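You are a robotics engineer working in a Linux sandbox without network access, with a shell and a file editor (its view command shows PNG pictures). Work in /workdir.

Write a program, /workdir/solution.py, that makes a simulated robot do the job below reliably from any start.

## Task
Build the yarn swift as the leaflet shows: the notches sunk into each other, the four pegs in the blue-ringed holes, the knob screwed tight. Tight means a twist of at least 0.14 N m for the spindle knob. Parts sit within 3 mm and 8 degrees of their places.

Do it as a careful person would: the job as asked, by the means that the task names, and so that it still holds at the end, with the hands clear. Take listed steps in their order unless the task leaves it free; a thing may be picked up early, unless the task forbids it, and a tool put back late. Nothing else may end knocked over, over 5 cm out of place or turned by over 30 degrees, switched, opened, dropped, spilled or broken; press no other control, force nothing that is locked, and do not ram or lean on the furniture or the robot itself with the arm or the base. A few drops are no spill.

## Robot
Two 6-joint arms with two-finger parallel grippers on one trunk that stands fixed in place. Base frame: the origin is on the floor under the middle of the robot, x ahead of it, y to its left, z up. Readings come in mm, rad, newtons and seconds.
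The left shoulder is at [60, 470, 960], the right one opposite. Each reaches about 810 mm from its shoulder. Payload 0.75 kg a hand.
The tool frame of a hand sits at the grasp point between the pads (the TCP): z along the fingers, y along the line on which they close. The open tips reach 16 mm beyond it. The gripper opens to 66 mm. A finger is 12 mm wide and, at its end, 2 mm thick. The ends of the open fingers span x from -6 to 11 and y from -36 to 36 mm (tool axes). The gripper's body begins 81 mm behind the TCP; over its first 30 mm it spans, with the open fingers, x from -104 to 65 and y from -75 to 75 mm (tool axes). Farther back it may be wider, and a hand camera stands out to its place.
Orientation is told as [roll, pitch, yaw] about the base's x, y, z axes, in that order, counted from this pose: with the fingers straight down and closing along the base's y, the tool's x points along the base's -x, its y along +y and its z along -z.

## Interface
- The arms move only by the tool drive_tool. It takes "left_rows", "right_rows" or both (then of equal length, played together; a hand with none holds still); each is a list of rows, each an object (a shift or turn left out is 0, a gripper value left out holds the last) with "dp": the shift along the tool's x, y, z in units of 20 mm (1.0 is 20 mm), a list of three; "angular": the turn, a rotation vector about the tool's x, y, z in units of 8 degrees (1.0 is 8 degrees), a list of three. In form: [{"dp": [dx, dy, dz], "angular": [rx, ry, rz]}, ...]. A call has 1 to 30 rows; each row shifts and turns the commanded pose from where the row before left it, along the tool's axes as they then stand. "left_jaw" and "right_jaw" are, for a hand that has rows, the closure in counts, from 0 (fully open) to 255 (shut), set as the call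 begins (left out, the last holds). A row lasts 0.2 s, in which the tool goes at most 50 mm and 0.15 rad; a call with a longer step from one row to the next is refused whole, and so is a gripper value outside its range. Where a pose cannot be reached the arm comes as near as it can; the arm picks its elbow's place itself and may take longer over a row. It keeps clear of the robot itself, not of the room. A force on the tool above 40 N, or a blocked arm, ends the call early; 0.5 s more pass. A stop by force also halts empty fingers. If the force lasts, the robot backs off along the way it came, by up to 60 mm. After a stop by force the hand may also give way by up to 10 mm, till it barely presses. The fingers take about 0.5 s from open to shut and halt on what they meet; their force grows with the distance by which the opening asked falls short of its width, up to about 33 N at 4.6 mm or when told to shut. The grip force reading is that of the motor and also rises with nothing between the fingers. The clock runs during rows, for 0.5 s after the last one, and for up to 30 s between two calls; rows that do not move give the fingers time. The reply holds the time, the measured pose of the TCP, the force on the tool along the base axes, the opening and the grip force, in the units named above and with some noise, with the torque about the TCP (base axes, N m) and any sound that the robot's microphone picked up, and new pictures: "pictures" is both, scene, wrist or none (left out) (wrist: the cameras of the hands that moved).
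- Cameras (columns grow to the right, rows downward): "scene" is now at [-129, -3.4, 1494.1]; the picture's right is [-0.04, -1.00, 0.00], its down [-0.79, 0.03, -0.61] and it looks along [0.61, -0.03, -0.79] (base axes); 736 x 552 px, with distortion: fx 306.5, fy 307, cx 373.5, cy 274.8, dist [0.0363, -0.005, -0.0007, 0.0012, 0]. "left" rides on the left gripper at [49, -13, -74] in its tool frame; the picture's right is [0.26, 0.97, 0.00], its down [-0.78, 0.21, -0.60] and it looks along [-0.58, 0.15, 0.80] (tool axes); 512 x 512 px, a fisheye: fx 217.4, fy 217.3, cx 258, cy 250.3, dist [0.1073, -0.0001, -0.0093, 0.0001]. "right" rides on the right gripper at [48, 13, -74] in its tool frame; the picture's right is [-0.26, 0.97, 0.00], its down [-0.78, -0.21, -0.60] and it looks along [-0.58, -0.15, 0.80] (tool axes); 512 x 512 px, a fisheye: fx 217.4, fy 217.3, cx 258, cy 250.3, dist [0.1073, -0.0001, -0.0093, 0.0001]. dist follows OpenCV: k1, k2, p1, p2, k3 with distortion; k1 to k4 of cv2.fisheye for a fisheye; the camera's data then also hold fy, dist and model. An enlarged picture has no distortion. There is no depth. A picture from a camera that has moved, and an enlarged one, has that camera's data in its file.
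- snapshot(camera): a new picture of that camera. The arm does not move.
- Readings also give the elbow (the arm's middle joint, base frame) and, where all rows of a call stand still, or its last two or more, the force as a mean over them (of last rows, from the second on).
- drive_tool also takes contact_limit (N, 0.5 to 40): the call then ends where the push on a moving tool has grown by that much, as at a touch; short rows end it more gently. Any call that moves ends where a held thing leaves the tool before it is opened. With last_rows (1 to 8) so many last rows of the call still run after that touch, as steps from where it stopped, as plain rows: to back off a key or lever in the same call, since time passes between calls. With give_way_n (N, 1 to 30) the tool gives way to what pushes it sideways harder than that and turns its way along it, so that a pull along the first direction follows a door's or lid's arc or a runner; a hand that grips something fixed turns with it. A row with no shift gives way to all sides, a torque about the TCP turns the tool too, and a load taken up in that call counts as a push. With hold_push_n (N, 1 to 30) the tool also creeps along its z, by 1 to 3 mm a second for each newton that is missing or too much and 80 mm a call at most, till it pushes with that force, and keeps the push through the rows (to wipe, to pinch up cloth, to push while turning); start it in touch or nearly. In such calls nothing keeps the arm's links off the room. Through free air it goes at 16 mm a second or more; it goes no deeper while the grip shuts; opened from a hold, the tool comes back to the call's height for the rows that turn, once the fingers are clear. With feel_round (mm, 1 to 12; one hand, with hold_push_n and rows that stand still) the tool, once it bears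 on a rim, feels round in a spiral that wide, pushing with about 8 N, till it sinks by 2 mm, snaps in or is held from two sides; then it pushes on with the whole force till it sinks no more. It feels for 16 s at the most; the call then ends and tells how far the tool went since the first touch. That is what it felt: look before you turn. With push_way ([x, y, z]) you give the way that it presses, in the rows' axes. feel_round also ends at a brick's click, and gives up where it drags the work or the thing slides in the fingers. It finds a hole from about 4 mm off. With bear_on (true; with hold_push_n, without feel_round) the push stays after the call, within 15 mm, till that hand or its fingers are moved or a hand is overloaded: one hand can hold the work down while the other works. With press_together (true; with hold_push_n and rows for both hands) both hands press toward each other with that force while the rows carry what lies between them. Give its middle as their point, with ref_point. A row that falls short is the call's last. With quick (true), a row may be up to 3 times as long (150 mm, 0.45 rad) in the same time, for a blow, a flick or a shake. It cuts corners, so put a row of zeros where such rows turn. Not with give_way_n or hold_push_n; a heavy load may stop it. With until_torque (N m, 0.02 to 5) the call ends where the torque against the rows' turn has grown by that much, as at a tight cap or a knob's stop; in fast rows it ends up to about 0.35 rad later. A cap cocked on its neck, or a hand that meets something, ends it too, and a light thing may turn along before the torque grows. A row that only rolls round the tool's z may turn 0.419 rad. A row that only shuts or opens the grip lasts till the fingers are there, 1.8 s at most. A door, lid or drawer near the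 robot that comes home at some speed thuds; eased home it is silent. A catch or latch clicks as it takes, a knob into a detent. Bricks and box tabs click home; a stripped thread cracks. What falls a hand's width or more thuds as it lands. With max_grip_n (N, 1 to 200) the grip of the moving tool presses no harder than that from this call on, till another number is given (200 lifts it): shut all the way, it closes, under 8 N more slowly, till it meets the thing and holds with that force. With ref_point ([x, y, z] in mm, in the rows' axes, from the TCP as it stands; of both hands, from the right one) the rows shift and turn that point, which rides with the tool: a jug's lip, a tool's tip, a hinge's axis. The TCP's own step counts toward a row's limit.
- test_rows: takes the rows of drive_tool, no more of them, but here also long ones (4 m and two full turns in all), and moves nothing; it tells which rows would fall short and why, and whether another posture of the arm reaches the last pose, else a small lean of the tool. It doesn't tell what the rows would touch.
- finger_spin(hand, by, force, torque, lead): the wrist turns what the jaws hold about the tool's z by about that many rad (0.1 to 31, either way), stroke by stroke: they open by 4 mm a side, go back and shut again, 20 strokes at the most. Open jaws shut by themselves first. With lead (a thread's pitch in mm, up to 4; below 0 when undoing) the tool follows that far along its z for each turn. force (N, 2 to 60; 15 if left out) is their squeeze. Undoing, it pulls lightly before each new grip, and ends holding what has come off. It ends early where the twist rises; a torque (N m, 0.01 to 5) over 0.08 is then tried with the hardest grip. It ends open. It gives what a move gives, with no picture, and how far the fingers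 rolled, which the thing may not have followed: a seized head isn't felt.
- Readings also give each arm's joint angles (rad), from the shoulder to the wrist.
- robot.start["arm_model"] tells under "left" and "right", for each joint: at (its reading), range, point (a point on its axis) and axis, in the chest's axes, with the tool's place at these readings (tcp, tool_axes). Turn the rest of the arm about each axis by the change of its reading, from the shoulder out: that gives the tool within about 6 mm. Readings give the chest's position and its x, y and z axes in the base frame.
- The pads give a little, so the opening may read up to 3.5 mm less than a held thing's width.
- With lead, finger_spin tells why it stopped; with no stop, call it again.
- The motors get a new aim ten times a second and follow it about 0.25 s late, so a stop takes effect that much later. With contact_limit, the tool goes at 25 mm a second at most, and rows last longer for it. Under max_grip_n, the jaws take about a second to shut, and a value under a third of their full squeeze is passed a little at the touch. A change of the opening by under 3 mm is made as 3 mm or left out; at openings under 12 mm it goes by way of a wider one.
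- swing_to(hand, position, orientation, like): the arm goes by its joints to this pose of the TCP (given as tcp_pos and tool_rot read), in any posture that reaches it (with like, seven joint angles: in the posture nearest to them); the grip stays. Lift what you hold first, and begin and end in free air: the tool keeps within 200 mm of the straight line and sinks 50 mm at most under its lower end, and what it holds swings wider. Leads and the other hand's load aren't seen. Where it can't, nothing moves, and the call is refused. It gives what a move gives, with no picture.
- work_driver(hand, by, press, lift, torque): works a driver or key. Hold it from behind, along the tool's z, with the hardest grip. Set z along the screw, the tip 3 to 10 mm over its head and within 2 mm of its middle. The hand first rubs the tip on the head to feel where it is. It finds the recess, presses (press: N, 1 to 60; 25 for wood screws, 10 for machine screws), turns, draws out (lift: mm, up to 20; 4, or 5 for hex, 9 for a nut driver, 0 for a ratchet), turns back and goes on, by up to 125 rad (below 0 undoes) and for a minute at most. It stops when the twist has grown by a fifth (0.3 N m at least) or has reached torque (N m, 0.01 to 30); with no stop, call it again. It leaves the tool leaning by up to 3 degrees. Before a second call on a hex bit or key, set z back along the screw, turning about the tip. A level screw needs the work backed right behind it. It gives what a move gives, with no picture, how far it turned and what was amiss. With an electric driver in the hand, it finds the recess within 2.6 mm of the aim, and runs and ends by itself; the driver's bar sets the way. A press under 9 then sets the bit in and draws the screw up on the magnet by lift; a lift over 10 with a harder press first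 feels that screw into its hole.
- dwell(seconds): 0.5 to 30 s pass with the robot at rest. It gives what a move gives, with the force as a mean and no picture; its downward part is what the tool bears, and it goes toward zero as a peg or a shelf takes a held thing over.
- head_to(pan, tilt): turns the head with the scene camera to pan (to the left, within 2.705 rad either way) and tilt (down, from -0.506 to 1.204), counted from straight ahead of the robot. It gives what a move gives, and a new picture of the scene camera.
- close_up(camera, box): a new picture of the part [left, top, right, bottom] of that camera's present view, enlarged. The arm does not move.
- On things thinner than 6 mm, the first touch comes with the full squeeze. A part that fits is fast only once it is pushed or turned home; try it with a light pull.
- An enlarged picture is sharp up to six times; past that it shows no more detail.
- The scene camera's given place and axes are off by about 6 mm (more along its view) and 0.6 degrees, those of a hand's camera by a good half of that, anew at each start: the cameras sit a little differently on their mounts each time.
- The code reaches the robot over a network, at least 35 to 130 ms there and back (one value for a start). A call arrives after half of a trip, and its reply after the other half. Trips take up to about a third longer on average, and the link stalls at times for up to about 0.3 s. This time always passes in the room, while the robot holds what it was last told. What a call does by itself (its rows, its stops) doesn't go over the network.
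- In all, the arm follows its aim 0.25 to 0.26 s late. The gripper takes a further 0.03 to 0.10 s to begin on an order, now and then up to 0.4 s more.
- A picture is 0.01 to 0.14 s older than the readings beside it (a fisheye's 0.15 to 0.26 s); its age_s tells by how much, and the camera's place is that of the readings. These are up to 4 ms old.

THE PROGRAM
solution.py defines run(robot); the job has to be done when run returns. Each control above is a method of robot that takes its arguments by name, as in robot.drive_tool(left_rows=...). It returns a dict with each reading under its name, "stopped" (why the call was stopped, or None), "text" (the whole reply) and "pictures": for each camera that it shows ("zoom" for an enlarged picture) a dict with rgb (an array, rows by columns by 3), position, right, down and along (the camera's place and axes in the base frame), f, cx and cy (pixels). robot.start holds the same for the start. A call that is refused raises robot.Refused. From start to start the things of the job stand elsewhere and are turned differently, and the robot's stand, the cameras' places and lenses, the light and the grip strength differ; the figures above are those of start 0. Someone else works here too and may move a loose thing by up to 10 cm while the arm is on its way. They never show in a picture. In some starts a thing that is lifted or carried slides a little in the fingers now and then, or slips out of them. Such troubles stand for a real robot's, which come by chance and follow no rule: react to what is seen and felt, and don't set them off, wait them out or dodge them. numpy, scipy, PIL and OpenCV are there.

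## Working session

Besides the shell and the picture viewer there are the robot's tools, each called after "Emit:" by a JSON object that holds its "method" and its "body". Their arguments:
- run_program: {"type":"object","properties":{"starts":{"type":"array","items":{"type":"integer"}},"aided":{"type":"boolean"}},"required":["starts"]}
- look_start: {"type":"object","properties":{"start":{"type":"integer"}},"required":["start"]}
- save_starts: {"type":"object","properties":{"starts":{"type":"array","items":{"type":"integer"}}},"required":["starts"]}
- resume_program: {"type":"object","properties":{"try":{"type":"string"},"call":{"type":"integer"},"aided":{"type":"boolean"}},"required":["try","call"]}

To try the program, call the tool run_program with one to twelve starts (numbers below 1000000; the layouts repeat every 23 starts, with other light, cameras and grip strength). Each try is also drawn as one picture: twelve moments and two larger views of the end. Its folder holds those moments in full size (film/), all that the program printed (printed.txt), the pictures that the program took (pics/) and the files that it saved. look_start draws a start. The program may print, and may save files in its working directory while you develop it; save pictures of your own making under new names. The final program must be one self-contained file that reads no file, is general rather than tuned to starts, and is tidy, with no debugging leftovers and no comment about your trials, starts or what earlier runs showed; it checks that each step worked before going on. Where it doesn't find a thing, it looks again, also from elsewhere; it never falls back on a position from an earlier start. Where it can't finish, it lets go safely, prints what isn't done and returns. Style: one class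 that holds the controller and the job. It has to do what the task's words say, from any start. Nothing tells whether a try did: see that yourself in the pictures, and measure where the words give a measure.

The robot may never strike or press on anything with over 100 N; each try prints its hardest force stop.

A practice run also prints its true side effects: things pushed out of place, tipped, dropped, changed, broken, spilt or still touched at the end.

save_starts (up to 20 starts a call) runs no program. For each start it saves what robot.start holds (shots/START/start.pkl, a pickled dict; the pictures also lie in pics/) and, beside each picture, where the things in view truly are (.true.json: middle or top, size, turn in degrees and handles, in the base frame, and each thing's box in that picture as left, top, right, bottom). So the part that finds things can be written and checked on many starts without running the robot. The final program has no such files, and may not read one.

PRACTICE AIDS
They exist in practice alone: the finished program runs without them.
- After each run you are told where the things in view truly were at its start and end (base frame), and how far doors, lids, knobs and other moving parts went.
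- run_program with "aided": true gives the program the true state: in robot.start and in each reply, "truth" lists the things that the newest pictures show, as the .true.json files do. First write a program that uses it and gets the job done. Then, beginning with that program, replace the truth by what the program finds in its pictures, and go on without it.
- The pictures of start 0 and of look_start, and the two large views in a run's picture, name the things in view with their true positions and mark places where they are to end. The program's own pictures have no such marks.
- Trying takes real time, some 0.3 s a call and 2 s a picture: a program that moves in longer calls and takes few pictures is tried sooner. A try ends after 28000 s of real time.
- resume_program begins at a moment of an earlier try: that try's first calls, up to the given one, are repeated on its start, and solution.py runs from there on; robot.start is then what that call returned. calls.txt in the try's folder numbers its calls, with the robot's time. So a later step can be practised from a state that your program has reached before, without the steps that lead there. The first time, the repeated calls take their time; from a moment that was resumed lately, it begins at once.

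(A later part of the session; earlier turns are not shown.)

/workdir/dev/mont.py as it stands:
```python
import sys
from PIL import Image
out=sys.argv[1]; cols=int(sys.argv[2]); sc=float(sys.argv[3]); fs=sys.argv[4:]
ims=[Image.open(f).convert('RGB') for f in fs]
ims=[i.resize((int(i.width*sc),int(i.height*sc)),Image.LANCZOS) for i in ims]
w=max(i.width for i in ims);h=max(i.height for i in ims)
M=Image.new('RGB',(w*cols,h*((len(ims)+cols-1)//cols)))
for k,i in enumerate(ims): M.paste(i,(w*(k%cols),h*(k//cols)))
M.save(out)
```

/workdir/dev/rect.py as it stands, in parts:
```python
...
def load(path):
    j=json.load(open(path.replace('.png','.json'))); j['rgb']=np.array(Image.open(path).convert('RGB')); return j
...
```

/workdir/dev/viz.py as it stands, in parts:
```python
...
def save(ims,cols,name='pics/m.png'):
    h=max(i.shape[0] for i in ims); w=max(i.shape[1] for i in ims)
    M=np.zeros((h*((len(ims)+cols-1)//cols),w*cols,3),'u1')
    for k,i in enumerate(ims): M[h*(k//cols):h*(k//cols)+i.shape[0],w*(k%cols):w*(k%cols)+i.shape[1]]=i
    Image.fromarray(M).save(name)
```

```bash
cd /workdir && cat dev/base.py dev/viz.py dev/t2.py dev/t7.py; cat solution.py
```

```text
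import numpy as np, pickle, time
from scipy.spatial.transform import Rotation as Rot
np.set_printoptions(precision=2, suppress=True, linewidth=200)
R0 = np.diag([-1.0, 1.0, -1.0])
def pose(r, h):
    T = np.eye(4)
    T[:3, :3] = Rot.from_euler('xyz', r[h + '_tool_rot']).as_matrix() @ R0
    T[:3, 3] = r[h + '_tcp_pos']
    return T
def make(p, yaw=0, lean=0):
    T = np.eye(4)
    T[:3, :3] = Rot.from_euler('z', yaw, degrees=True).as_matrix() @ Rot.from_euler('y', -lean, degrees=True).as_matrix() @ R0
    T[:3, 3] = p
    return T
def rows_between(A, B, step=30, ang=0.12, nmin=1):
    d = B[:3, 3] - A[:3, 3]
    w = Rot.from_matrix(A[:3, :3].T @ B[:3, :3]).as_rotvec()
    n = max(nmin, int(np.ceil(max(np.linalg.norm(d) / step, np.linalg.norm(w) / ang))))
    rows = []
    for i in range(n):
        R = A[:3, :3] @ Rot.from_rotvec(w * i / n).as_matrix()
        rows.append({'dp': (R.T @ d / n / 20).tolist(), 'angular': (np.degrees(w / n) / 8).tolist()})
    return rows
def err(A, B):
    return np.r_[A[:3, 3] - B[:3, 3], np.degrees(Rot.from_matrix(A[:3, :3] @ B[:3, :3].T).as_rotvec())]
J = [0, 1, 3, 4, 5, 6]
class Arm:
    def __init__(s, start, h):
        m = start['arm_model'][h]
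        s.at = np.array(m['at'])[J]; s.pt = np.array(m['point'])[J] + start['chest position']
        s.ax = np.array(m['axis'])[J]; s.ax /= np.linalg.norm(s.ax, axis=1)[:, None]
        s.T0 = np.eye(4); s.T0[:3, :3] = Rot.from_matrix(np.array(m['tool_axes']).T).as_matrix(); s.T0[:3, 3] = np.array(m['tcp']) + start['chest position']
    def fk(s, q, jac=False):
        T = np.eye(4); A = []; P = []
        Rs = Rot.from_rotvec(s.ax * (q - s.at)[:, None]).as_matrix()
        for R, a, p in zip(Rs, s.ax, s.pt):
            A.append(T[:3, :3] @ a); P.append(T[:3, :3] @ p + T[:3, 3])
            M = np.eye(4); M[:3, :3] = R; M[:3, 3] = p - R @ p
            T = T @ M
        T = T @ s.T0
        if jac:
            A = np.array(A); return T, np.vstack([np.cross(A, T[:3, 3] - np.array(P)).T, A.T])
        return T
    def ik(s, G, q):
        q = np.array(q, float)
        for i in range(50):
            T, Jm = s.fk(q, True); e = err(G, T); e[3:] = np.radians(e[3:])
            d = np.linalg.solve(Jm, e); q += d * min(1, 0.3 / (abs(d).max() + 1e-12))
            if abs(d).max() < 1e-7: break
        return q
def joints(r, h): return np.array(r[h + '_joint angles'])[J]
def strip(r): return {k: v for k, v in r.items() if k not in ('pictures', 'text')}
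import sys; sys.path.insert(0,'/workdir/src')
from a_head import *
from PIL import Image
np.set_printoptions(precision=2, suppress=True, linewidth=200)
def overlay(pic,bodies,s=2,reach=2):
    e=expected_edges(pic,bodies); off,cl=measure_edges(pic,e,reach)
    im=cv2.resize(pic['rgb'],None,fx=s,fy=s,interpolation=cv2.INTER_CUBIC).copy()
    for p,o,c in zip(e.pixels,off,cl):
        col=(0,255,255) if c>0.2 and abs(o)<1.3 else ((255,0,255) if c>0.2 else (255,0,0))
        cv2.circle(im,tuple(int(round(v)) for v in (p+0.5)*s-0.5),1,col,-1)
    return im
NAMES={'long swift foot':'long foot','short swift foot':'short foot','tall spacer':'spacer','lower swift arm':'lower arm','upper swift arm':'upper arm','nylon washer':'washer','spindle knob':'knob','yarn guide post':'post'}
def from_truth(truth):
    parts=kit(); k=0; pegs=[]
    for t in truth:
        x,y,z=t['centre']; a=t['yaw']*DEG
        if t['name']=='skein peg':
            k+=1; parts[f'peg {k}'].pose=flat(x,y,748); pegs.append((x,y,a))
        elif t['name'] in NAMES:
            n=NAMES[t['name']]; parts[n].pose=flat(x,y,t['foot_top_z'][0],a)
            if n=='long foot': parts[n].pose=parts[n].pose@rigid((-40,0,0))
    parts['block'].pose=flat(*pegs[2][:2],740,pegs[2][2])
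    return parts
def tcp(r,h):
    T=np.eye(4); T[:3,:3]=Rotation.from_euler('xyz',r[h+'_tool_rot']).as_matrix()@TOOL_DOWN; T[:3,3]=r[h+'_tcp_pos']; return T
def save(ims,cols,name='pics/m.png'):
    h=max(i.shape[0] for i in ims); w=max(i.shape[1] for i in ims)
    M=np.zeros((h*((len(ims)+cols-1)//cols),w*cols,3),'u1')
    for k,i in enumerate(ims): M[h*(k//cols):h*(k//cols)+i.shape[0],w*(k%cols):w*(k%cols)+i.shape[1]]=i
    Image.fromarray(M).save(name)
from viz import *
import pickle
from base import Arm, joints
res=pickle.load(open('dev/cal.pkl','rb'))
for s in res:
    D=pickle.load(open(f'runs/005_start{s}/log.pkl','rb'))
    for h in SIDES:
        arm=Arm(D['start'],h); X=[];Y=[];W=[]
        for hh,r,T,cov,n in res[s]:
            if hh!=h or n[1]<0.7*n[0]: continue
            q=arm.ik(tcp(r,h),joints(r,h)); F,Jm=arm.fk(q,True)
            R6=np.kron(np.eye(2),F[:3,:3])
            y=np.r_[T[:3,3]-F[:3,3],turn_of(T@inverse(F))]
            # gravity lever of the TCP / wrist about each joint
            w=F[:3,3]-150*F[:3,2]; Jw=Jm[:3]+np.cross(Jm[3:].T,w-F[:3,3]).T
            lever=-Jw[2]/500
            base=np.eye(6); base[:3,3:]=-np.cross(np.eye(3),F[:3,3]-[60,470*SIDES[h],960]).T.T*-1
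            X.append(np.hstack([Jm,Jm*lever,R6,base])); Y.append(y); W.append(R6@cov@R6.T+np.diag([.5]*3+[.002]*3)**2)
        for name,sg in (('off+mount',[.02]*5+[.08]+[0]*6+[3]*3+[.006]*3+[0]*6),('+sag',[.02]*5+[.08]+[.02]*6+[3]*3+[.006]*3+[0]*6),('+base',[.02]*5+[.08]+[.02]*6+[3]*3+[.006]*3+[2]*3+[.005]*3)):
            sg=np.array(sg)+1e-9
            def solve(idx):
                A=np.diag(1/sg**2)+sum(X[i].T@np.linalg.solve(W[i],X[i]) for i in idx); b=sum(X[i].T@np.linalg.solve(W[i],Y[i]) for i in idx)
                return np.linalg.solve(A,b)
            E=np.array([Y[i]-X[i]@solve([k for k in range(len(X)) if k!=i]) for i in range(len(X))])*[1,1,1,57,57,57]
            p=solve(range(len(X)))
            print(s,h,len(X),name,'LOO rms',np.sqrt((E**2).mean(0)),'off',p[:6]*57,'sag',p[6:12]*57,'mount',p[12:15],p[15:18]*57)
from viz import *
import pickle
from scipy.optimize import least_squares, minimize
L=pickle.load(open('runs/010_start0/log.pkl','rb'))['log'][:6]
MOUNT={'left':rigid((1.84,-4.46,-5.41),np.array([-.06,.09,.02])*DEG),'right':rigid((-.16,-.09,.46),np.array([.14,-.26,.02])*DEG)}
def mount(l): return MOUNT[l['cam']]@inverse(tcp(l['r'],l['cam']))@given_pose(l['pic'])
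obs={'near':[(0,-1,129,149),(0,1,437,228),(1,-1,195,165),(1,1,381,214),(2,-1,249,179),(2,1,331,201)],'far':[(0,-1,128,185),(0,1,417,262),(1,1,364,250),(2,1,315,238)],
 'rnear':[(3,-1,93,226),(3,1,424,143)],'rfar':[(3,-1,113,265),(3,1,424,190)]}
for k,o in obs.items():
    def f(p): return np.concatenate([project(L[i]['pic'],carry(inverse(mount(L[i])),[p[0],s*(p[1]+L[i]['r'][L[i]['cam']+'_finger_gap']/2),p[2]]))[0]-(u,v) for i,s,u,v in o])
    r=least_squares(lambda p:np.r_[f(p),0.01*p[1] if k[0]!='r' else 10*p[1]],[0,0,16]); print(k,r.x,r.fun)
def build(p,l):
    hand=frame('h'); hand.pose=flat(0,0,900)@np.diag([-1,1,-1,1.]); c=frame('c',parent=hand); c.pose=mount(l); fs=[]
    for side in (1,-1):
        lv=lambda x0,x1,i,o,z:(x0,x1,*sorted((side*i,side*o)),z)
        f=frame('f',[wedge('finger',lv(p[0],p[1],0,p[2],-10),lv(p[3],p[4],0,p[5],p[6])),wedge('unknown',lv(-32,45,-1,42,-81),lv(p[0]-1,p[1]+1,-1,p[2]+2,-10))],parent=hand)
        f.pose=rigid((0,side*(l['r'][l['cam']+'_finger_gap']/2+p[7]),0)); fs.append(f)
    return c,fs
pics=[develop(l['pic'],None) for l in L]
def cost(p,reach):
    tot=[]
    for l,pic in zip(L,pics):
        c,fs=build(p,l); pic['camera']=c; e=expected_edges(pic,fs); o,cl=measure_edges(pic,e,reach); tot.append(np.where(cl>0.2,np.log1p((o/2)**2),np.log1p((reach/2)**2)))
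    return np.concatenate(tot).mean()
p=np.array([-9,20,14,-4,6,1.5,16,0.])
for reach in (20,6):
    r=minimize(cost,p,args=(reach,),method='Nelder-Mead',options=dict(maxfev=500,initial_simplex=np.vstack([p,p+np.eye(8)*(2 if reach>10 else .7)]))); p=r.x; print(p,r.fun)
ims=[]
for l,pic in zip(L,pics):
    c,fs=build(p,l); pic['camera']=c; ims.append(overlay(pic,fs,0.8))
save(ims,3)
import numpy as np, pickle, time
from scipy.spatial.transform import Rotation as Rot
np.set_printoptions(precision=2, suppress=True, linewidth=200)
R0 = np.diag([-1.0, 1.0, -1.0])
def pose(r, h):
    T = np.eye(4)
    T[:3, :3] = Rot.from_euler('xyz', r[h + '_tool_rot']).as_matrix() @ R0
    T[:3, 3] = r[h + '_tcp_pos']
    return T
def make(p, yaw=0, lean=0):
    T = np.eye(4)
    T[:3, :3] = Rot.from_euler('z', yaw, degrees=True).as_matrix() @ Rot.from_euler('y', -lean, degrees=True).as_matrix() @ R0
    T[:3, 3] = p
    return T
def rows_between(A, B, step=30, ang=0.12, nmin=1):
    d = B[:3, 3] - A[:3, 3]
    w = Rot.from_matrix(A[:3, :3].T @ B[:3, :3]).as_rotvec()
    n = max(nmin, int(np.ceil(max(np.linalg.norm(d) / step, np.linalg.norm(w) / ang))))
    rows = []
    for i in range(n):
        R = A[:3, :3] @ Rot.from_rotvec(w * i / n).as_matrix()
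        rows.append({'dp': (R.T @ d / n / 20).tolist(), 'angular': (np.degrees(w / n) / 8).tolist()})
    return rows
def err(A, B):
    return np.r_[A[:3, 3] - B[:3, 3], np.degrees(Rot.from_matrix(A[:3, :3] @ B[:3, :3].T).as_rotvec())]
J = [0, 1, 3, 4, 5, 6]
class Arm:
    def __init__(s, start, h):
        m = start['arm_model'][h]
        s.at = np.array(m['at'])[J]; s.pt = np.array(m['point'])[J] + start['chest position']
        s.ax = np.array(m['axis'])[J]; s.ax /= np.linalg.norm(s.ax, axis=1)[:, None]
        s.T0 = np.eye(4); s.T0[:3, :3] = Rot.from_matrix(np.array(m['tool_axes']).T).as_matrix(); s.T0[:3, 3] = np.array(m['tcp']) + start['chest position']
    def fk(s, q, jac=False):
        T = np.eye(4); A = []; P = []
        Rs = Rot.from_rotvec(s.ax * (q - s.at)[:, None]).as_matrix()
        for R, a, p in zip(Rs, s.ax, s.pt):
            A.append(T[:3, :3] @ a); P.append(T[:3, :3] @ p + T[:3, 3])
            M = np.eye(4); M[:3, :3] = R; M[:3, 3] = p - R @ p
            T = T @ M
        T = T @ s.T0
        if jac:
            A = np.array(A); return T, np.vstack([np.cross(A, T[:3, 3] - np.array(P)).T, A.T])
        return T
    def ik(s, G, q):
        q = np.array(q, float)
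        for i in range(50):
            T, Jm = s.fk(q, True); e = err(G, T); e[3:] = np.radians(e[3:])
            d = np.linalg.solve(Jm, e); q += d * min(1, 0.3 / (abs(d).max() + 1e-12))
            if abs(d).max() < 1e-7: break
        return q
def joints(r, h): return np.array(r[h + '_joint angles'])[J]
def strip(r): return {k: v for k, v in r.items() if k not in ('pictures', 'text')}
def run(robot):
    S = robot.start
    log=[]
    cmd={h:pose(S,h) for h in('left','right')}; last={}
    def go(h,T,**k):
        r=robot.drive_tool(**{h+'_rows':rows_between(cmd[h],T,40,0.14)+[{}]*3},**k); cmd[h]=T.copy(); last[h]=r; return r
    def pic(h,tag,box=None):
        p=robot.snapshot(camera=h)['pictures'][h] if box is None else robot.close_up(camera=h,box=box)['pictures']['zoom']
        log.append(dict(cam=h,tag=tag,pic=p,r=strip(last[h]),cmd=cmd.get(h)))
    for h,s in(('left',1),('right',-1)):
        for jaw in (0,100,190):
            go(h,make([400,s*450,900],180*0),**{h+'_jaw':jaw}); go(h,cmd[h]); pic(h,'fing',[156,140,356,340]); print(last[h][h+'_finger_gap'])
    go('left',make([390,130,900],-90,80)); 
    for yaw in (90,):
        go('right',make([390,-60,900],yaw,70)); pic('right','other',[156,140,356,340]); pic('left','other',[156,140,356,340])
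    for h in ('left','right'):
        print(robot.test_rows(**{h+'_rows':rows_between(cmd[h],make([215,0,770],0),100,0.5)})['text'])
    pickle.dump(dict(log=log,start=strip(S)),open('log.pkl','wb'))
```

View /workdir/start0/pics/000_scene.png

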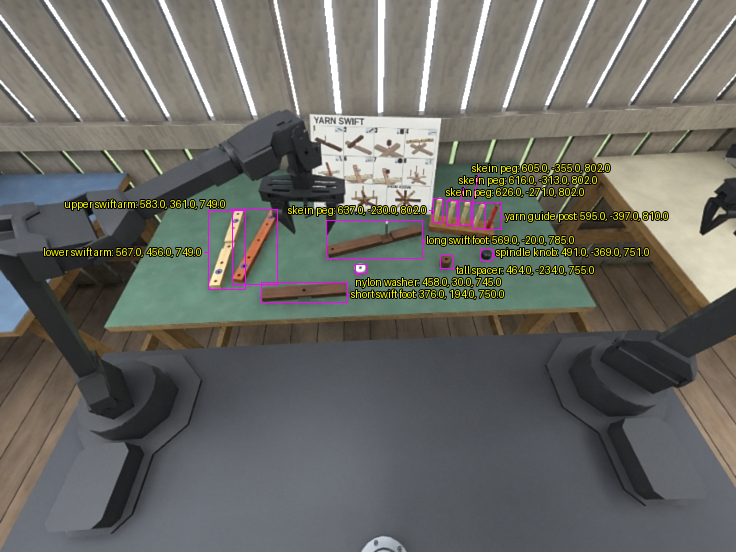

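```bash
cd /workdir && cat dev/t1.py; cat shots/0/pics/000_scene.true.json | head -c 3500; ls runs/010_start0 runs/005_start0 | head -50; ls pics | head -50
```

```text
from viz import *
import pickle,time
res={}
for s in (0,3,10):
    D=pickle.load(open(f'runs/005_start{s}/log.pkl','rb')); L=D['log']
    parts=from_truth(D['truth']); bodies=list(parts.values())
    cam=frame('scene'); cam.pose=given_pose(L[0]['pic'])
    pics=[develop(l['pic'],cam) for l in L if l['tag']=='tile']
    t=time.time()
    search(develop(L[0]["pic"],cam),bodies,cam,spread(cam.pose,0,0,0,(.04,.004),(.04,.004),(.02,.01)),2); fit(pics,bodies,[(cam,[8,8,8,.02,.02,.02])],(20,10,5))
    P=[.5,.5,0,0,0,.005]
    tally,_=fit(pics,bodies,[(cam,[8,8,8,.02,.02,.02])]+[(b,P) for b in bodies],(4,2,2))
    print(time.time()-t, twist_of(inverse(given_pose(L[0]['pic']))@cam.pose)*[1,1,1,57,57,57], {k:tuple(v.astype(int).tolist()) for k,v in tally.items()})
    ims=[overlay(p,bodies,1) for p in pics[1:]]
    out=[]
    for h in SIDES:
        hand=frame(h); c=frame('cam',parent=hand); fs=[finger(1),finger(-1)]
        for f,sg in zip(fs,(1,-1)): f.parent=hand; f.pose=rigid((0,sg*33,0)); f.solids[0].material=MATERIAL['unknown']
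        for i,l in enumerate([l for l in L if l['tag']=='grid' and l['cam']==h]):
            T=tcp(l['r'],h); hand.pose=T.copy(); c.pose=inverse(T)@given_pose(l['pic']); p=develop(l['pic'],c)
            t=time.time()
            base=c.pose
            sc=search(p,bodies+fs,hand,[T@base@q@inverse(base) for q in spread(np.eye(4),0,0,0,(.16,.02),(.16,.02),(.12,.03))],4)
            tally,cov=fit([p],bodies+fs,[(hand,[15,15,15,.1,.1,.1])],(12,8,4,2))
            n=sum(tally.values())
            e=np.r_[hand.pose[:3,3]-T[:3,3],turn_of(hand.pose@inverse(T))/DEG]
            print(s,h,i,round(sc,2),n.astype(int),e,twist_of(inverse(T)@hand.pose)[3:]/DEG,np.sqrt(np.diag(cov))[[0,3]]*[1,57],round(time.time()-t,1))
            out.append((h,l['r'],hand.pose.copy(),cov,n))
            if i==2: ims.append(overlay(p,bodies+fs,1.4))
    res[s]=out
    if s==0: save(ims,2)
pickle.dump(res,open('dev/cal.pkl','wb'))
{"time_s": 0.0, "things": [{"name": "long swift foot", "centre": [569.0, -20.0, 785.0], "size": [320.0, 36.0, 90.0], "yaw": 106.0, "tilt": 0, "foot_top_z": [740.0, 830.0], "box": [326, 220, 422, 258]}, {"name": "short swift foot", "centre": [376.0, 194.0, 750.0], "size": [240.0, 36.0, 20.0], "yaw": 92.0, "tilt": 0, "foot_top_z": [740.0, 760.0], "box": [261, 282, 347, 302]}, {"name": "tall spacer", "centre": [464.0, -234.0, 755.0], "size": [34.0, 34.0, 30.0], "yaw": -120.0, "tilt": 0, "foot_top_z": [740.0, 770.0], "box": [440, 255, 452, 268]}, {"name": "lower swift arm", "centre": [567.0, 456.0, 749.0], "size": [320.0, 30.0, 18.0], "yaw": 180.0, "tilt": 0, "foot_top_z": [740.0, 758.0], "box": [208, 210, 245, 289]}, {"name": "upper swift arm", "centre": [583.0, 361.0, 749.0], "size": [320.0, 30.0, 18.0], "yaw": -13.0, "tilt": 0, "foot_top_z": [740.0, 758.0], "box": [232, 209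, 277, 284]}, {"name": "nylon washer", "centre": [458.0, 30.0, 745.0], "size": [32.0, 32.0, 10.0], "yaw": 166.0, "tilt": 0, "foot_top_z": [740.0, 750.0], "box": [355, 264, 366, 273]}, {"name": "skein peg", "centre": [637.0, -230.0, 802.0], "size": [17.0, 17.0, 109.0], "yaw": -104.0, "tilt": 0, "foot_top_z": [748.0, 857.0], "box": [433, 198, 442, 222]}, {"name": "skein peg", "centre": [626.0, -271.0, 802.0], "size": [17.0, 17.0, 109.0], "yaw": -104.0, "tilt": 0, "foot_top_z": [748.0, 857.0], "box": [446, 200, 457, 224]}, {"name": "skein peg", "centre": [616.0, -313.0, 802.0], "size": [17.0, 17.0, 109.0], "yaw": -104.0, "tilt": 0, "foot_top_z": [748.0, 857.0], "box": [459, 201, 470, 225]}, {"name": "skein peg", "centre": [605.0, -355.0, 802.0], "size": [17.0, 17.0, 109.0], "yaw": -104.0, "tilt": 0, "foot_top_z": [748.0, 857.0], "box": [472, 203, 485, 228]}, {"name": "yarn guide post", "centre": [595.0, -397.0, 810.0], "size": [19.0, 14.0, 124.0], "yaw": -104.0, "tilt": 0, "foot_top_z": [748.0, 872.0], "box": [485, 202, 501, 229]}, {"name": "spindle knob", "centre": [491.0, -369.0, 751.0], "size": [32.0, 32.0, 22.0], "yaw": -67.0, "tilt": 0, "foot_top_z": [740.0, 762.0], "box": [480, 249, 492, 260]}]}runs/005_start0:
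calls.txt
film
film.png
log.pkl
out.txt
pics
printed.txt
solution.py

runs/010_start0:
calls.txt
film
film.png
log.pkl
pics
printed.txt
solution.py
all0.png
all1.png
m.png
m2.png
```

```bash
cd /workdir && ls shots/0/pics; cat > dev/lay.py <<'E'
import json,glob,numpy as np,cv2,sys
from PIL import Image
def things(s):
    out={}
    for f in glob.glob(f'/workdir/shots/{s}/pics/*.true.json'):
        for t in json.load(open(f))['things']:
            out[(t['name'],tuple(t['centre']))]=t
    return list(out.values())
if __name__=='__main__':
    ims=[]
    for s in range(23):
        im=np.full((230,420,3),255,'u1'); k=0.26
        P=lambda x,y:(int(210-y*k),int(228-x*k))
        for sh in (470,-470):
            cv2.circle(im,P(60,sh),int(600*k),(200,200,255),1)
        cv2.line(im,P(178,800),P(178,-800),(150,150,150),1)
        for t in things(s):
            x,y,z=t['centre']; a=np.radians(t['yaw']); L,W=t['size'][:2]
            c=np.array([[1,1],[1,-1],[-1,-1],[-1,1]])*[L/2,W/2]@np.array([[np.cos(a),np.sin(a)],[-np.sin(a),np.cos(a)]])+[x,y]
            col={'long':(60,20,0),'shor':(140,90,60),'tall':(140,90,60),'lowe':(220,200,120),'uppe':(230,100,30),'nylo':(170,170,170),'skei':(0,160,0),'yarn':(255,0,0),'spin':(0,0,0)}.get(t['name'][:4],(0,0,255))
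            cv2.fillPoly(im,[np.array([P(*p) for p in c])],col)
            if t['name'][:4]=='long': cv2.circle(im,P(x-40*np.cos(a),y-40*np.sin(a)),2,(255,255,0),-1)
        cv2.putText(im,str(s),(4,18),0,0.6,(0,0,0),2); cv2.rectangle(im,(0,0),(419,229),(0,0,0))
        ims.append(im)
    ims.append(ims[0]*0)
    M=np.vstack([np.hstack(ims[4*i:4*i+4]) for i in range(6)]); Image.fromarray(M).save('/workdir/pics/lay.png')
E
python dev/lay.py
```

```text
000_left.json
000_left.png
000_left.true.json
000_right.json
000_right.png
000_right.true.json
000_scene.json
000_scene.png
000_scene.true.json
```

View /workdir/pics/lay.png

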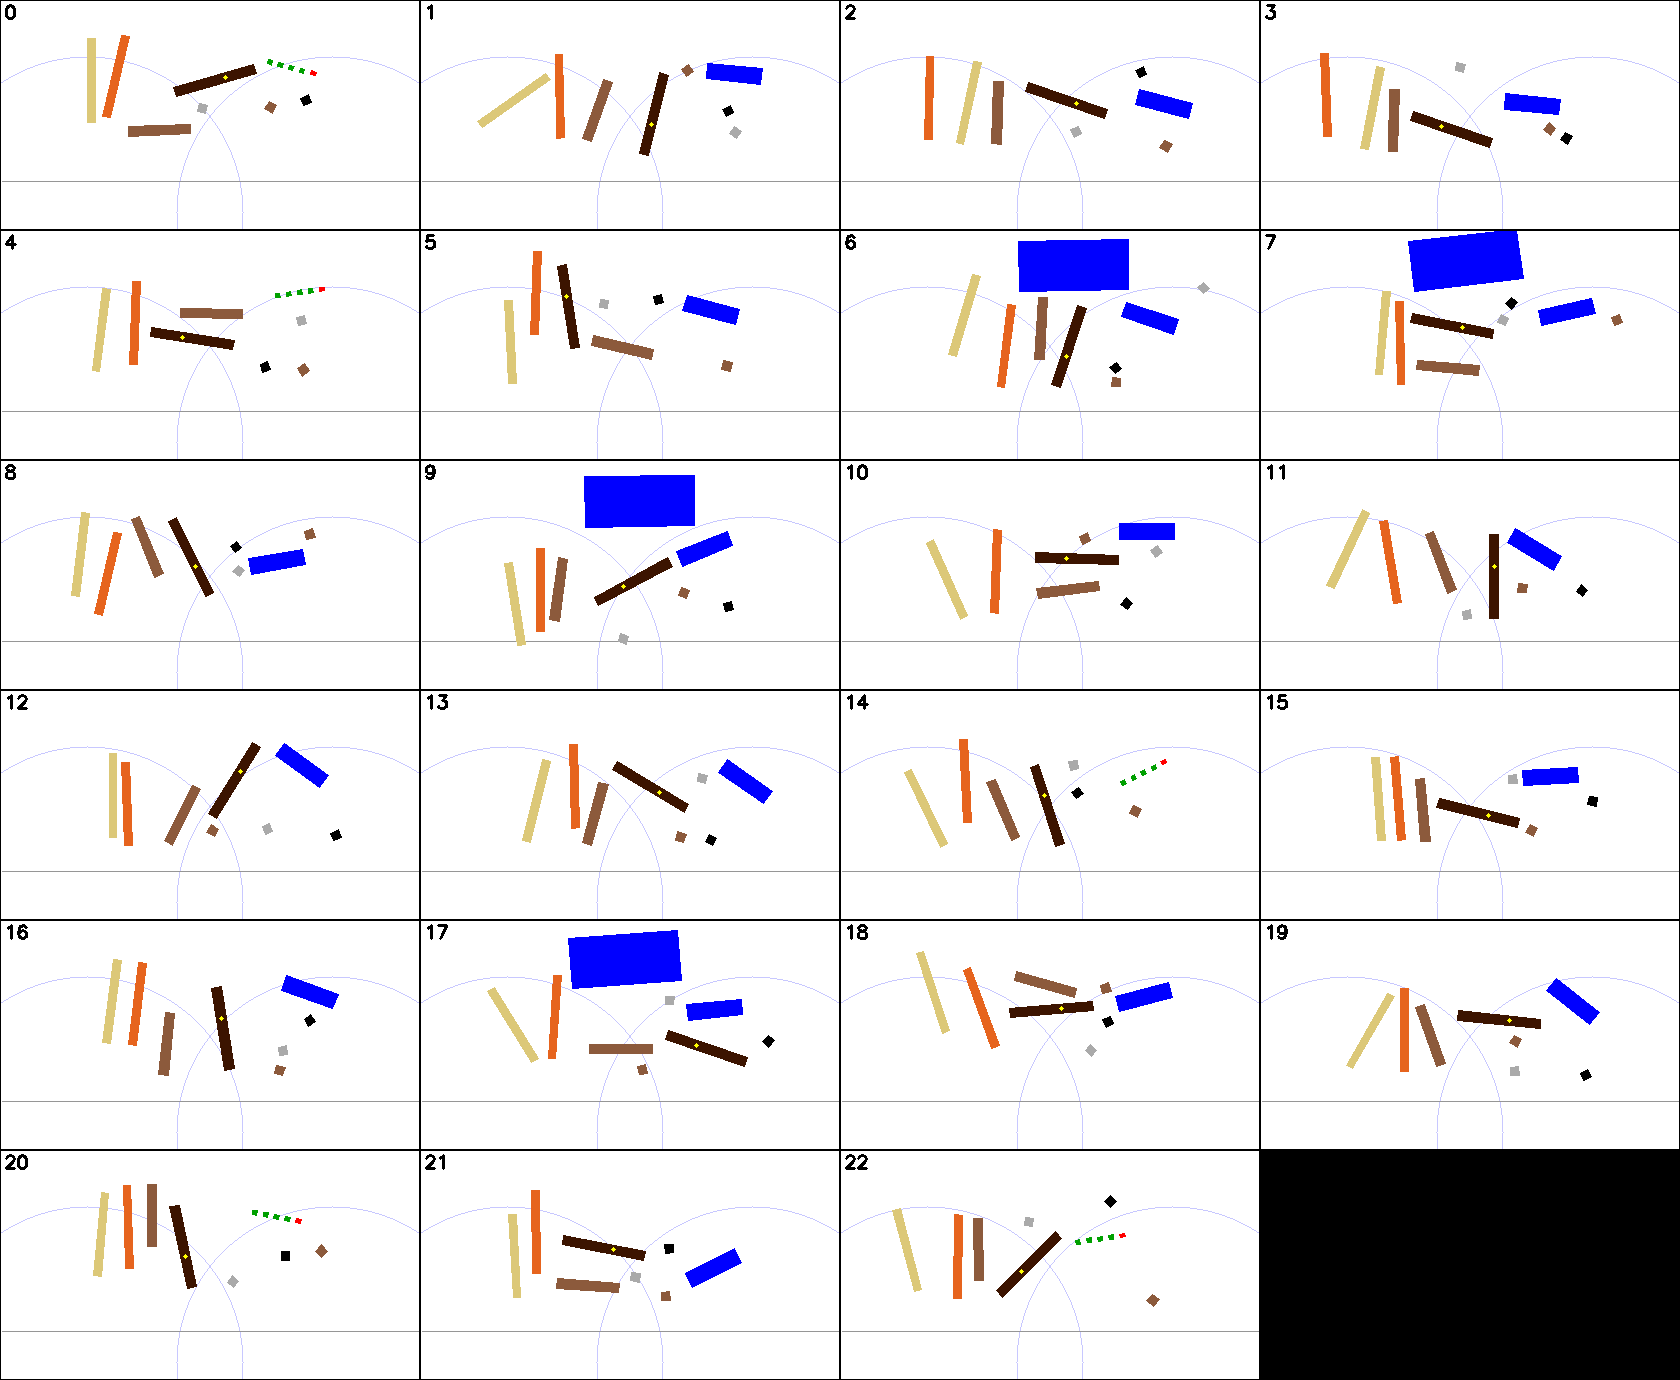

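```bash
cd /workdir && tail -n +52 runs/008_start9/solution.py; tail -c 2500 runs/008_start9/printed.txt; cat dev/t4.py | head -40; cat dev/t5.py | head -50
```

```text
from base import *
import sys
np.set_printoptions(precision=0, suppress=True, linewidth=200, formatter={'float':lambda v:f'{v:6.1f}'})
log=pickle.load(open(sys.argv[1]+'/log.pkl','rb'))
L=[l for l in log if l[0]==sys.argv[2]]
for a,b in list(zip(L,L[1:]))[int(sys.argv[3]):int(sys.argv[4])]:
    print('dcmd',(b[1]-a[1])[:5]*1000,'dq',(b[2]-a[2])[:5]*1000,'lag',(b[1]-b[2])*1000)
from viz import *
import pickle
ims=[]
for s in range(23):
    p=pickle.load(open(f'shots/{s}/start.pkl','rb'))['pictures']['scene']
    X,Y=np.meshgrid(np.arange(1000,0,-5.),np.arange(850,-850,-5.),indexing='ij')
    uv,ok=project(p,carry(inverse(given_pose(p)),np.stack([X,Y,X*0+740],-1)))
    im=(sample(p['rgb'],uv)*ok[...,None]).astype('u1')
    for x in (200,400,600): im[(1000-x)//5,::4]=(255,255,0)
    for y in (-470,0,470): im[::4,(850-y)//5]=(255,255,0)
    cv2.putText(im,str(s),(5,20),0,0.7,(255,255,255),2)
    ims.append(im)
save(ims,4,'pics/m2.png')tail: cannot open 'runs/008_start9/solution.py' for reading: No such file or directory
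tail: cannot open 'runs/008_start9/printed.txt' for reading: No such file or directory
```

```bash
cd /workdir && python - <<'E'
import pickle,numpy as np
S=pickle.load(open('shots/0/start.pkl','rb'))
print(S.keys()); print(S['text'][:3000]); print(S['arm_model'])
E
ls runs/002_start0/pics runs/003_start0/pics runs/004_start0/pics runs/010_start0/pics | head -80
```

```text
dict_keys(['stopped', 'text', 't', 'left_tcp_pos', 'left_tool_rot', 'left_wrist_force', 'left_moment', 'left_finger_gap', 'left_grasp_force', 'left_joint angles', 'left_elbow', 'right_tcp_pos', 'right_tool_rot', 'right_wrist_force', 'right_moment', 'right_finger_gap', 'right_grasp_force', 'right_joint angles', 'right_elbow', 'chest position', 'chest axes', 'head pan, tilt', 'pictures', 'arm_model'])
t: 0.0
left_tcp_pos: [332.2, 119.0, 1053.0]
left_tool_rot: [0.012, 0.01, -0.004]
left_wrist_force: [0.2, 0.4, 0.7]
left_moment: [0.02, 0.01, 0.01]
left_finger_gap: 66.0
left_grasp_force: 0.0
left_joint angles: [0.909, 0.311, 0.0, 1.176, 0.002, 1.672, 0.906]
left_elbow: [150.8, 353.0, 1227.1]
right_tcp_pos: [310.2, -731.9, 1020.8]
right_tool_rot: [0.019, 0.021, -0.003]
right_wrist_force: [0.8, 0.0, 0.3]
right_moment: [-0.03, 0.03, 0.0]
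right_finger_gap: 66.0
right_grasp_force: 0.1
right_joint angles: [-0.806, 0.037, 0.0, 1.658, -0.003, 1.475, -0.803]
right_elbow: [108.8, -521.1, 1258.0]
chest position: [-0.2, -0.0, 959.8]
chest axes: [[1.0, 0.0, 0.0], [0.0, 1.0, 0.0], [0.0, 0.0, 1.0]]
head pan, tilt: [-0.042, 0.918]
{'left': {'at': [0.91019, 0.31102, 0.00017, 1.17583, 0.00192, 1.67115, 0.90635], 'range': [[-3.05433, 3.05433], [-1.81514, 1.22173], [0.0, 0.0], [0.03491, 3.10669], [-3.05433, 3.05433], [-1.8326, 2.19911], [-3.05433, 3.05433]], 'point': [[60.0, 470.0, -48.1], [60.0, 470.0, 0.0], [60.0, 470.0, 0.0], [151.1, 352.7, 267.4], [273.4, 195.4, 284.1], [334.6, 116.7, 292.5], [333.4, 117.9, 187.8]], 'axis': [[0.0, 0.0, -1.0], [0.7896, 0.6137, 0.0], [0.0, 0.0, 0.0], [0.7896, 0.6137, 0.0], [-0.6115, 0.7868, -0.0838], [0.7897, 0.6135, -0.0019], [0.0116, -0.0119, 0.9999]], 'slides': [False, False, False, False, False, False, False], 'tcp': [332.3, 119.1, 92.8], 'tool_axes': [[-0.9999, 0.0031, 0.0109], [0.0033, 0.9999, 0.0118], [-0.0108, 0.0119, -0.9999]]}, 'right': {'at': [-0.80687, 0.03648, 0.0, 1.65859, -0.00332, 1.4755, -0.80355], 'range': [[-3.05433, 3.05433], [-1.81514, 1.22173], [0.0, 0.0], [0.03491, 3.10669], [-3.05433, 3.05433], [-1.8326, 2.19911], [-3.05433, 3.05433]], 'point': [[60.0, -470.0, -48.0], [60.0, -470.0, 0.0], [60.0, -470.0, 0.0], [108.7, -520.9, 297.6], [246.0, -664.2, 272.8], [314.7, -735.9, 260.4], [312.3, -733.9, 155.7]], 'axis': [[0.0, 0.0, 1.0], [0.7222, 0.6917, 0.0], [0.0, 0.0, 0.0], [0.7222, 0.6917, 0.0], [0.6864, -0.7166, -0.124], [0.7219, 0.692, -0.0033], [-0.0225, 0.0187, -0.9996]], 'slides': [False, False, False, False, False, False, False], 'tcp': [310.2, -732.1, 60.8], 'tool_axes': [[-0.9998, 0.0037, 0.0218], [0.0041, 0.9998, 0.0186], [-0.0217, 0.0187, -0.9996]]}}
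runs/002_start0/pics:
000_left.json
000_left.png
000_right.json
000_right.png
000_scene.json
000_scene.png
002_zoom.json
002_zoom.png
003_zoom.json
003_zoom.png
004_zoom.json
004_zoom.png
005_zoom.json
005_zoom.png
006_zoom.json
006_zoom.png
007_zoom.json
007_zoom.png
008_zoom.json
008_zoom.png
009_zoom.json
009_zoom.png
010_zoom.json
010_zoom.png

runs/003_start0/pics:
000_left.json
000_left.png
000_right.json
000_right.png
000_scene.json
000_scene.png
071_zoom.json
071_zoom.png

runs/004_start0/pics:
000_left.json
000_left.png
000_right.json
000_right.png
000_scene.json
000_scene.png
062_zoom.json
062_zoom.png
065_zoom.json
065_zoom.png
067_zoom.json
067_zoom.png
071_left.json
071_left.png
072_zoom.json
072_zoom.png
073_zoom.json
073_zoom.png
074_zoom.json
074_zoom.png

runs/010_start0/pics:
000_left.json
000_left.png
000_right.json
000_right.png
000_scene.json
000_scene.png
003_zoom.json
003_zoom.png
007_zoom.json
007_zoom.png
010_zoom.json
010_zoom.png
014_zoom.json
014_zoom.png
017_zoom.json
017_zoom.png
021_zoom.json
021_zoom.png
025_zoom.json
025_zoom.png
026_zoom.json
```

```bash
cd /workdir && ls runs/00[6-8]*; for d in runs/007_start2 runs/008_start9; do ls $d | head; done; tail -n +48 runs/007_start2/solution.py; tail -c 2000 runs/007_start2/printed.txt
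```

```text
runs/006_start2:
calls.txt
film
film.png
log.pkl
out.txt
pics
printed.txt
solution.py

runs/007_start2:
calls.txt
film
film.png
out.txt
pics
printed.txt
solution.py

runs/008_start9:
pics
calls.txt
film
film.png
out.txt
pics
printed.txt
solution.py
pics
            d = np.linalg.solve(Jm, e); q += d * min(1, 0.3 / (abs(d).max() + 1e-12))
            if abs(d).max() < 1e-7: break
        return q
def joints(r, h): return np.array(r[h + '_joint angles'])[J]
def strip(r): return {k: v for k, v in r.items() if k not in ('pictures', 'text')}
np.set_printoptions(linewidth=200, formatter={'float':lambda v:f'{v:6.1f}'})
def run(robot):
    S=robot.start; out=open('out.txt','w')
    h='right'; arm=Arm(S,h)
    G=make([340,-100,900],50)
    r=robot.drive_tool(right_rows=rows_between(pose(S,h),G)+[{}]*3)
    q0=joints(r,h); p0=pose(r,h)
    def show(tag,r): print(tag,(joints(r,h)-q0)*1000,err(pose(r,h),p0)[:3],r[h+'_wrist_force'],file=out)
    for i in range(2): show('dwell     ',robot.dwell(seconds=1))
    for i in range(2): show('zero      ',robot.drive_tool(right_rows=[{}]*2))
    for i in range(4): show('tiny      ',robot.drive_tool(right_rows=[{'angular':[0,0,1e-3]}]))
    for i in range(6): show('roll 20   ',robot.drive_tool(right_rows=[{'angular':[0,0,np.degrees(0.02)/8]}]))
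    def pivot(a):
        M=np.eye(4); M[:3,:3]=Rot.from_rotvec([0,a,0]).as_matrix(); c=np.array([0,0,-199.7]); M[:3,3]=c-M[:3,:3]@c
        return rows_between(np.eye(4),M)
    robot.drive_tool(right_rows=[{'angular':[0,0,-np.degrees(0.12)/8]}])
    for a in [0.02]*3+[0.002]*10+[-0.002]*12: show(f'pitch {a*1000:4.0f}',robot.drive_tool(right_rows=pivot(a)))
    r=robot.test_rows(right_rows=[{'dp':[-30,0,0]}]); print(r,file=out)
    r=robot.test_rows(right_rows=[{'dp':[0,0,0]}]); print(r,file=out)
```

```bash
cd /workdir && python dev/mont.py pics/m.png 3 0.75 runs/002_start0/pics/00[2-9]_zoom.png runs/002_start0/pics/010_zoom.png
```

```text
(no output)
```

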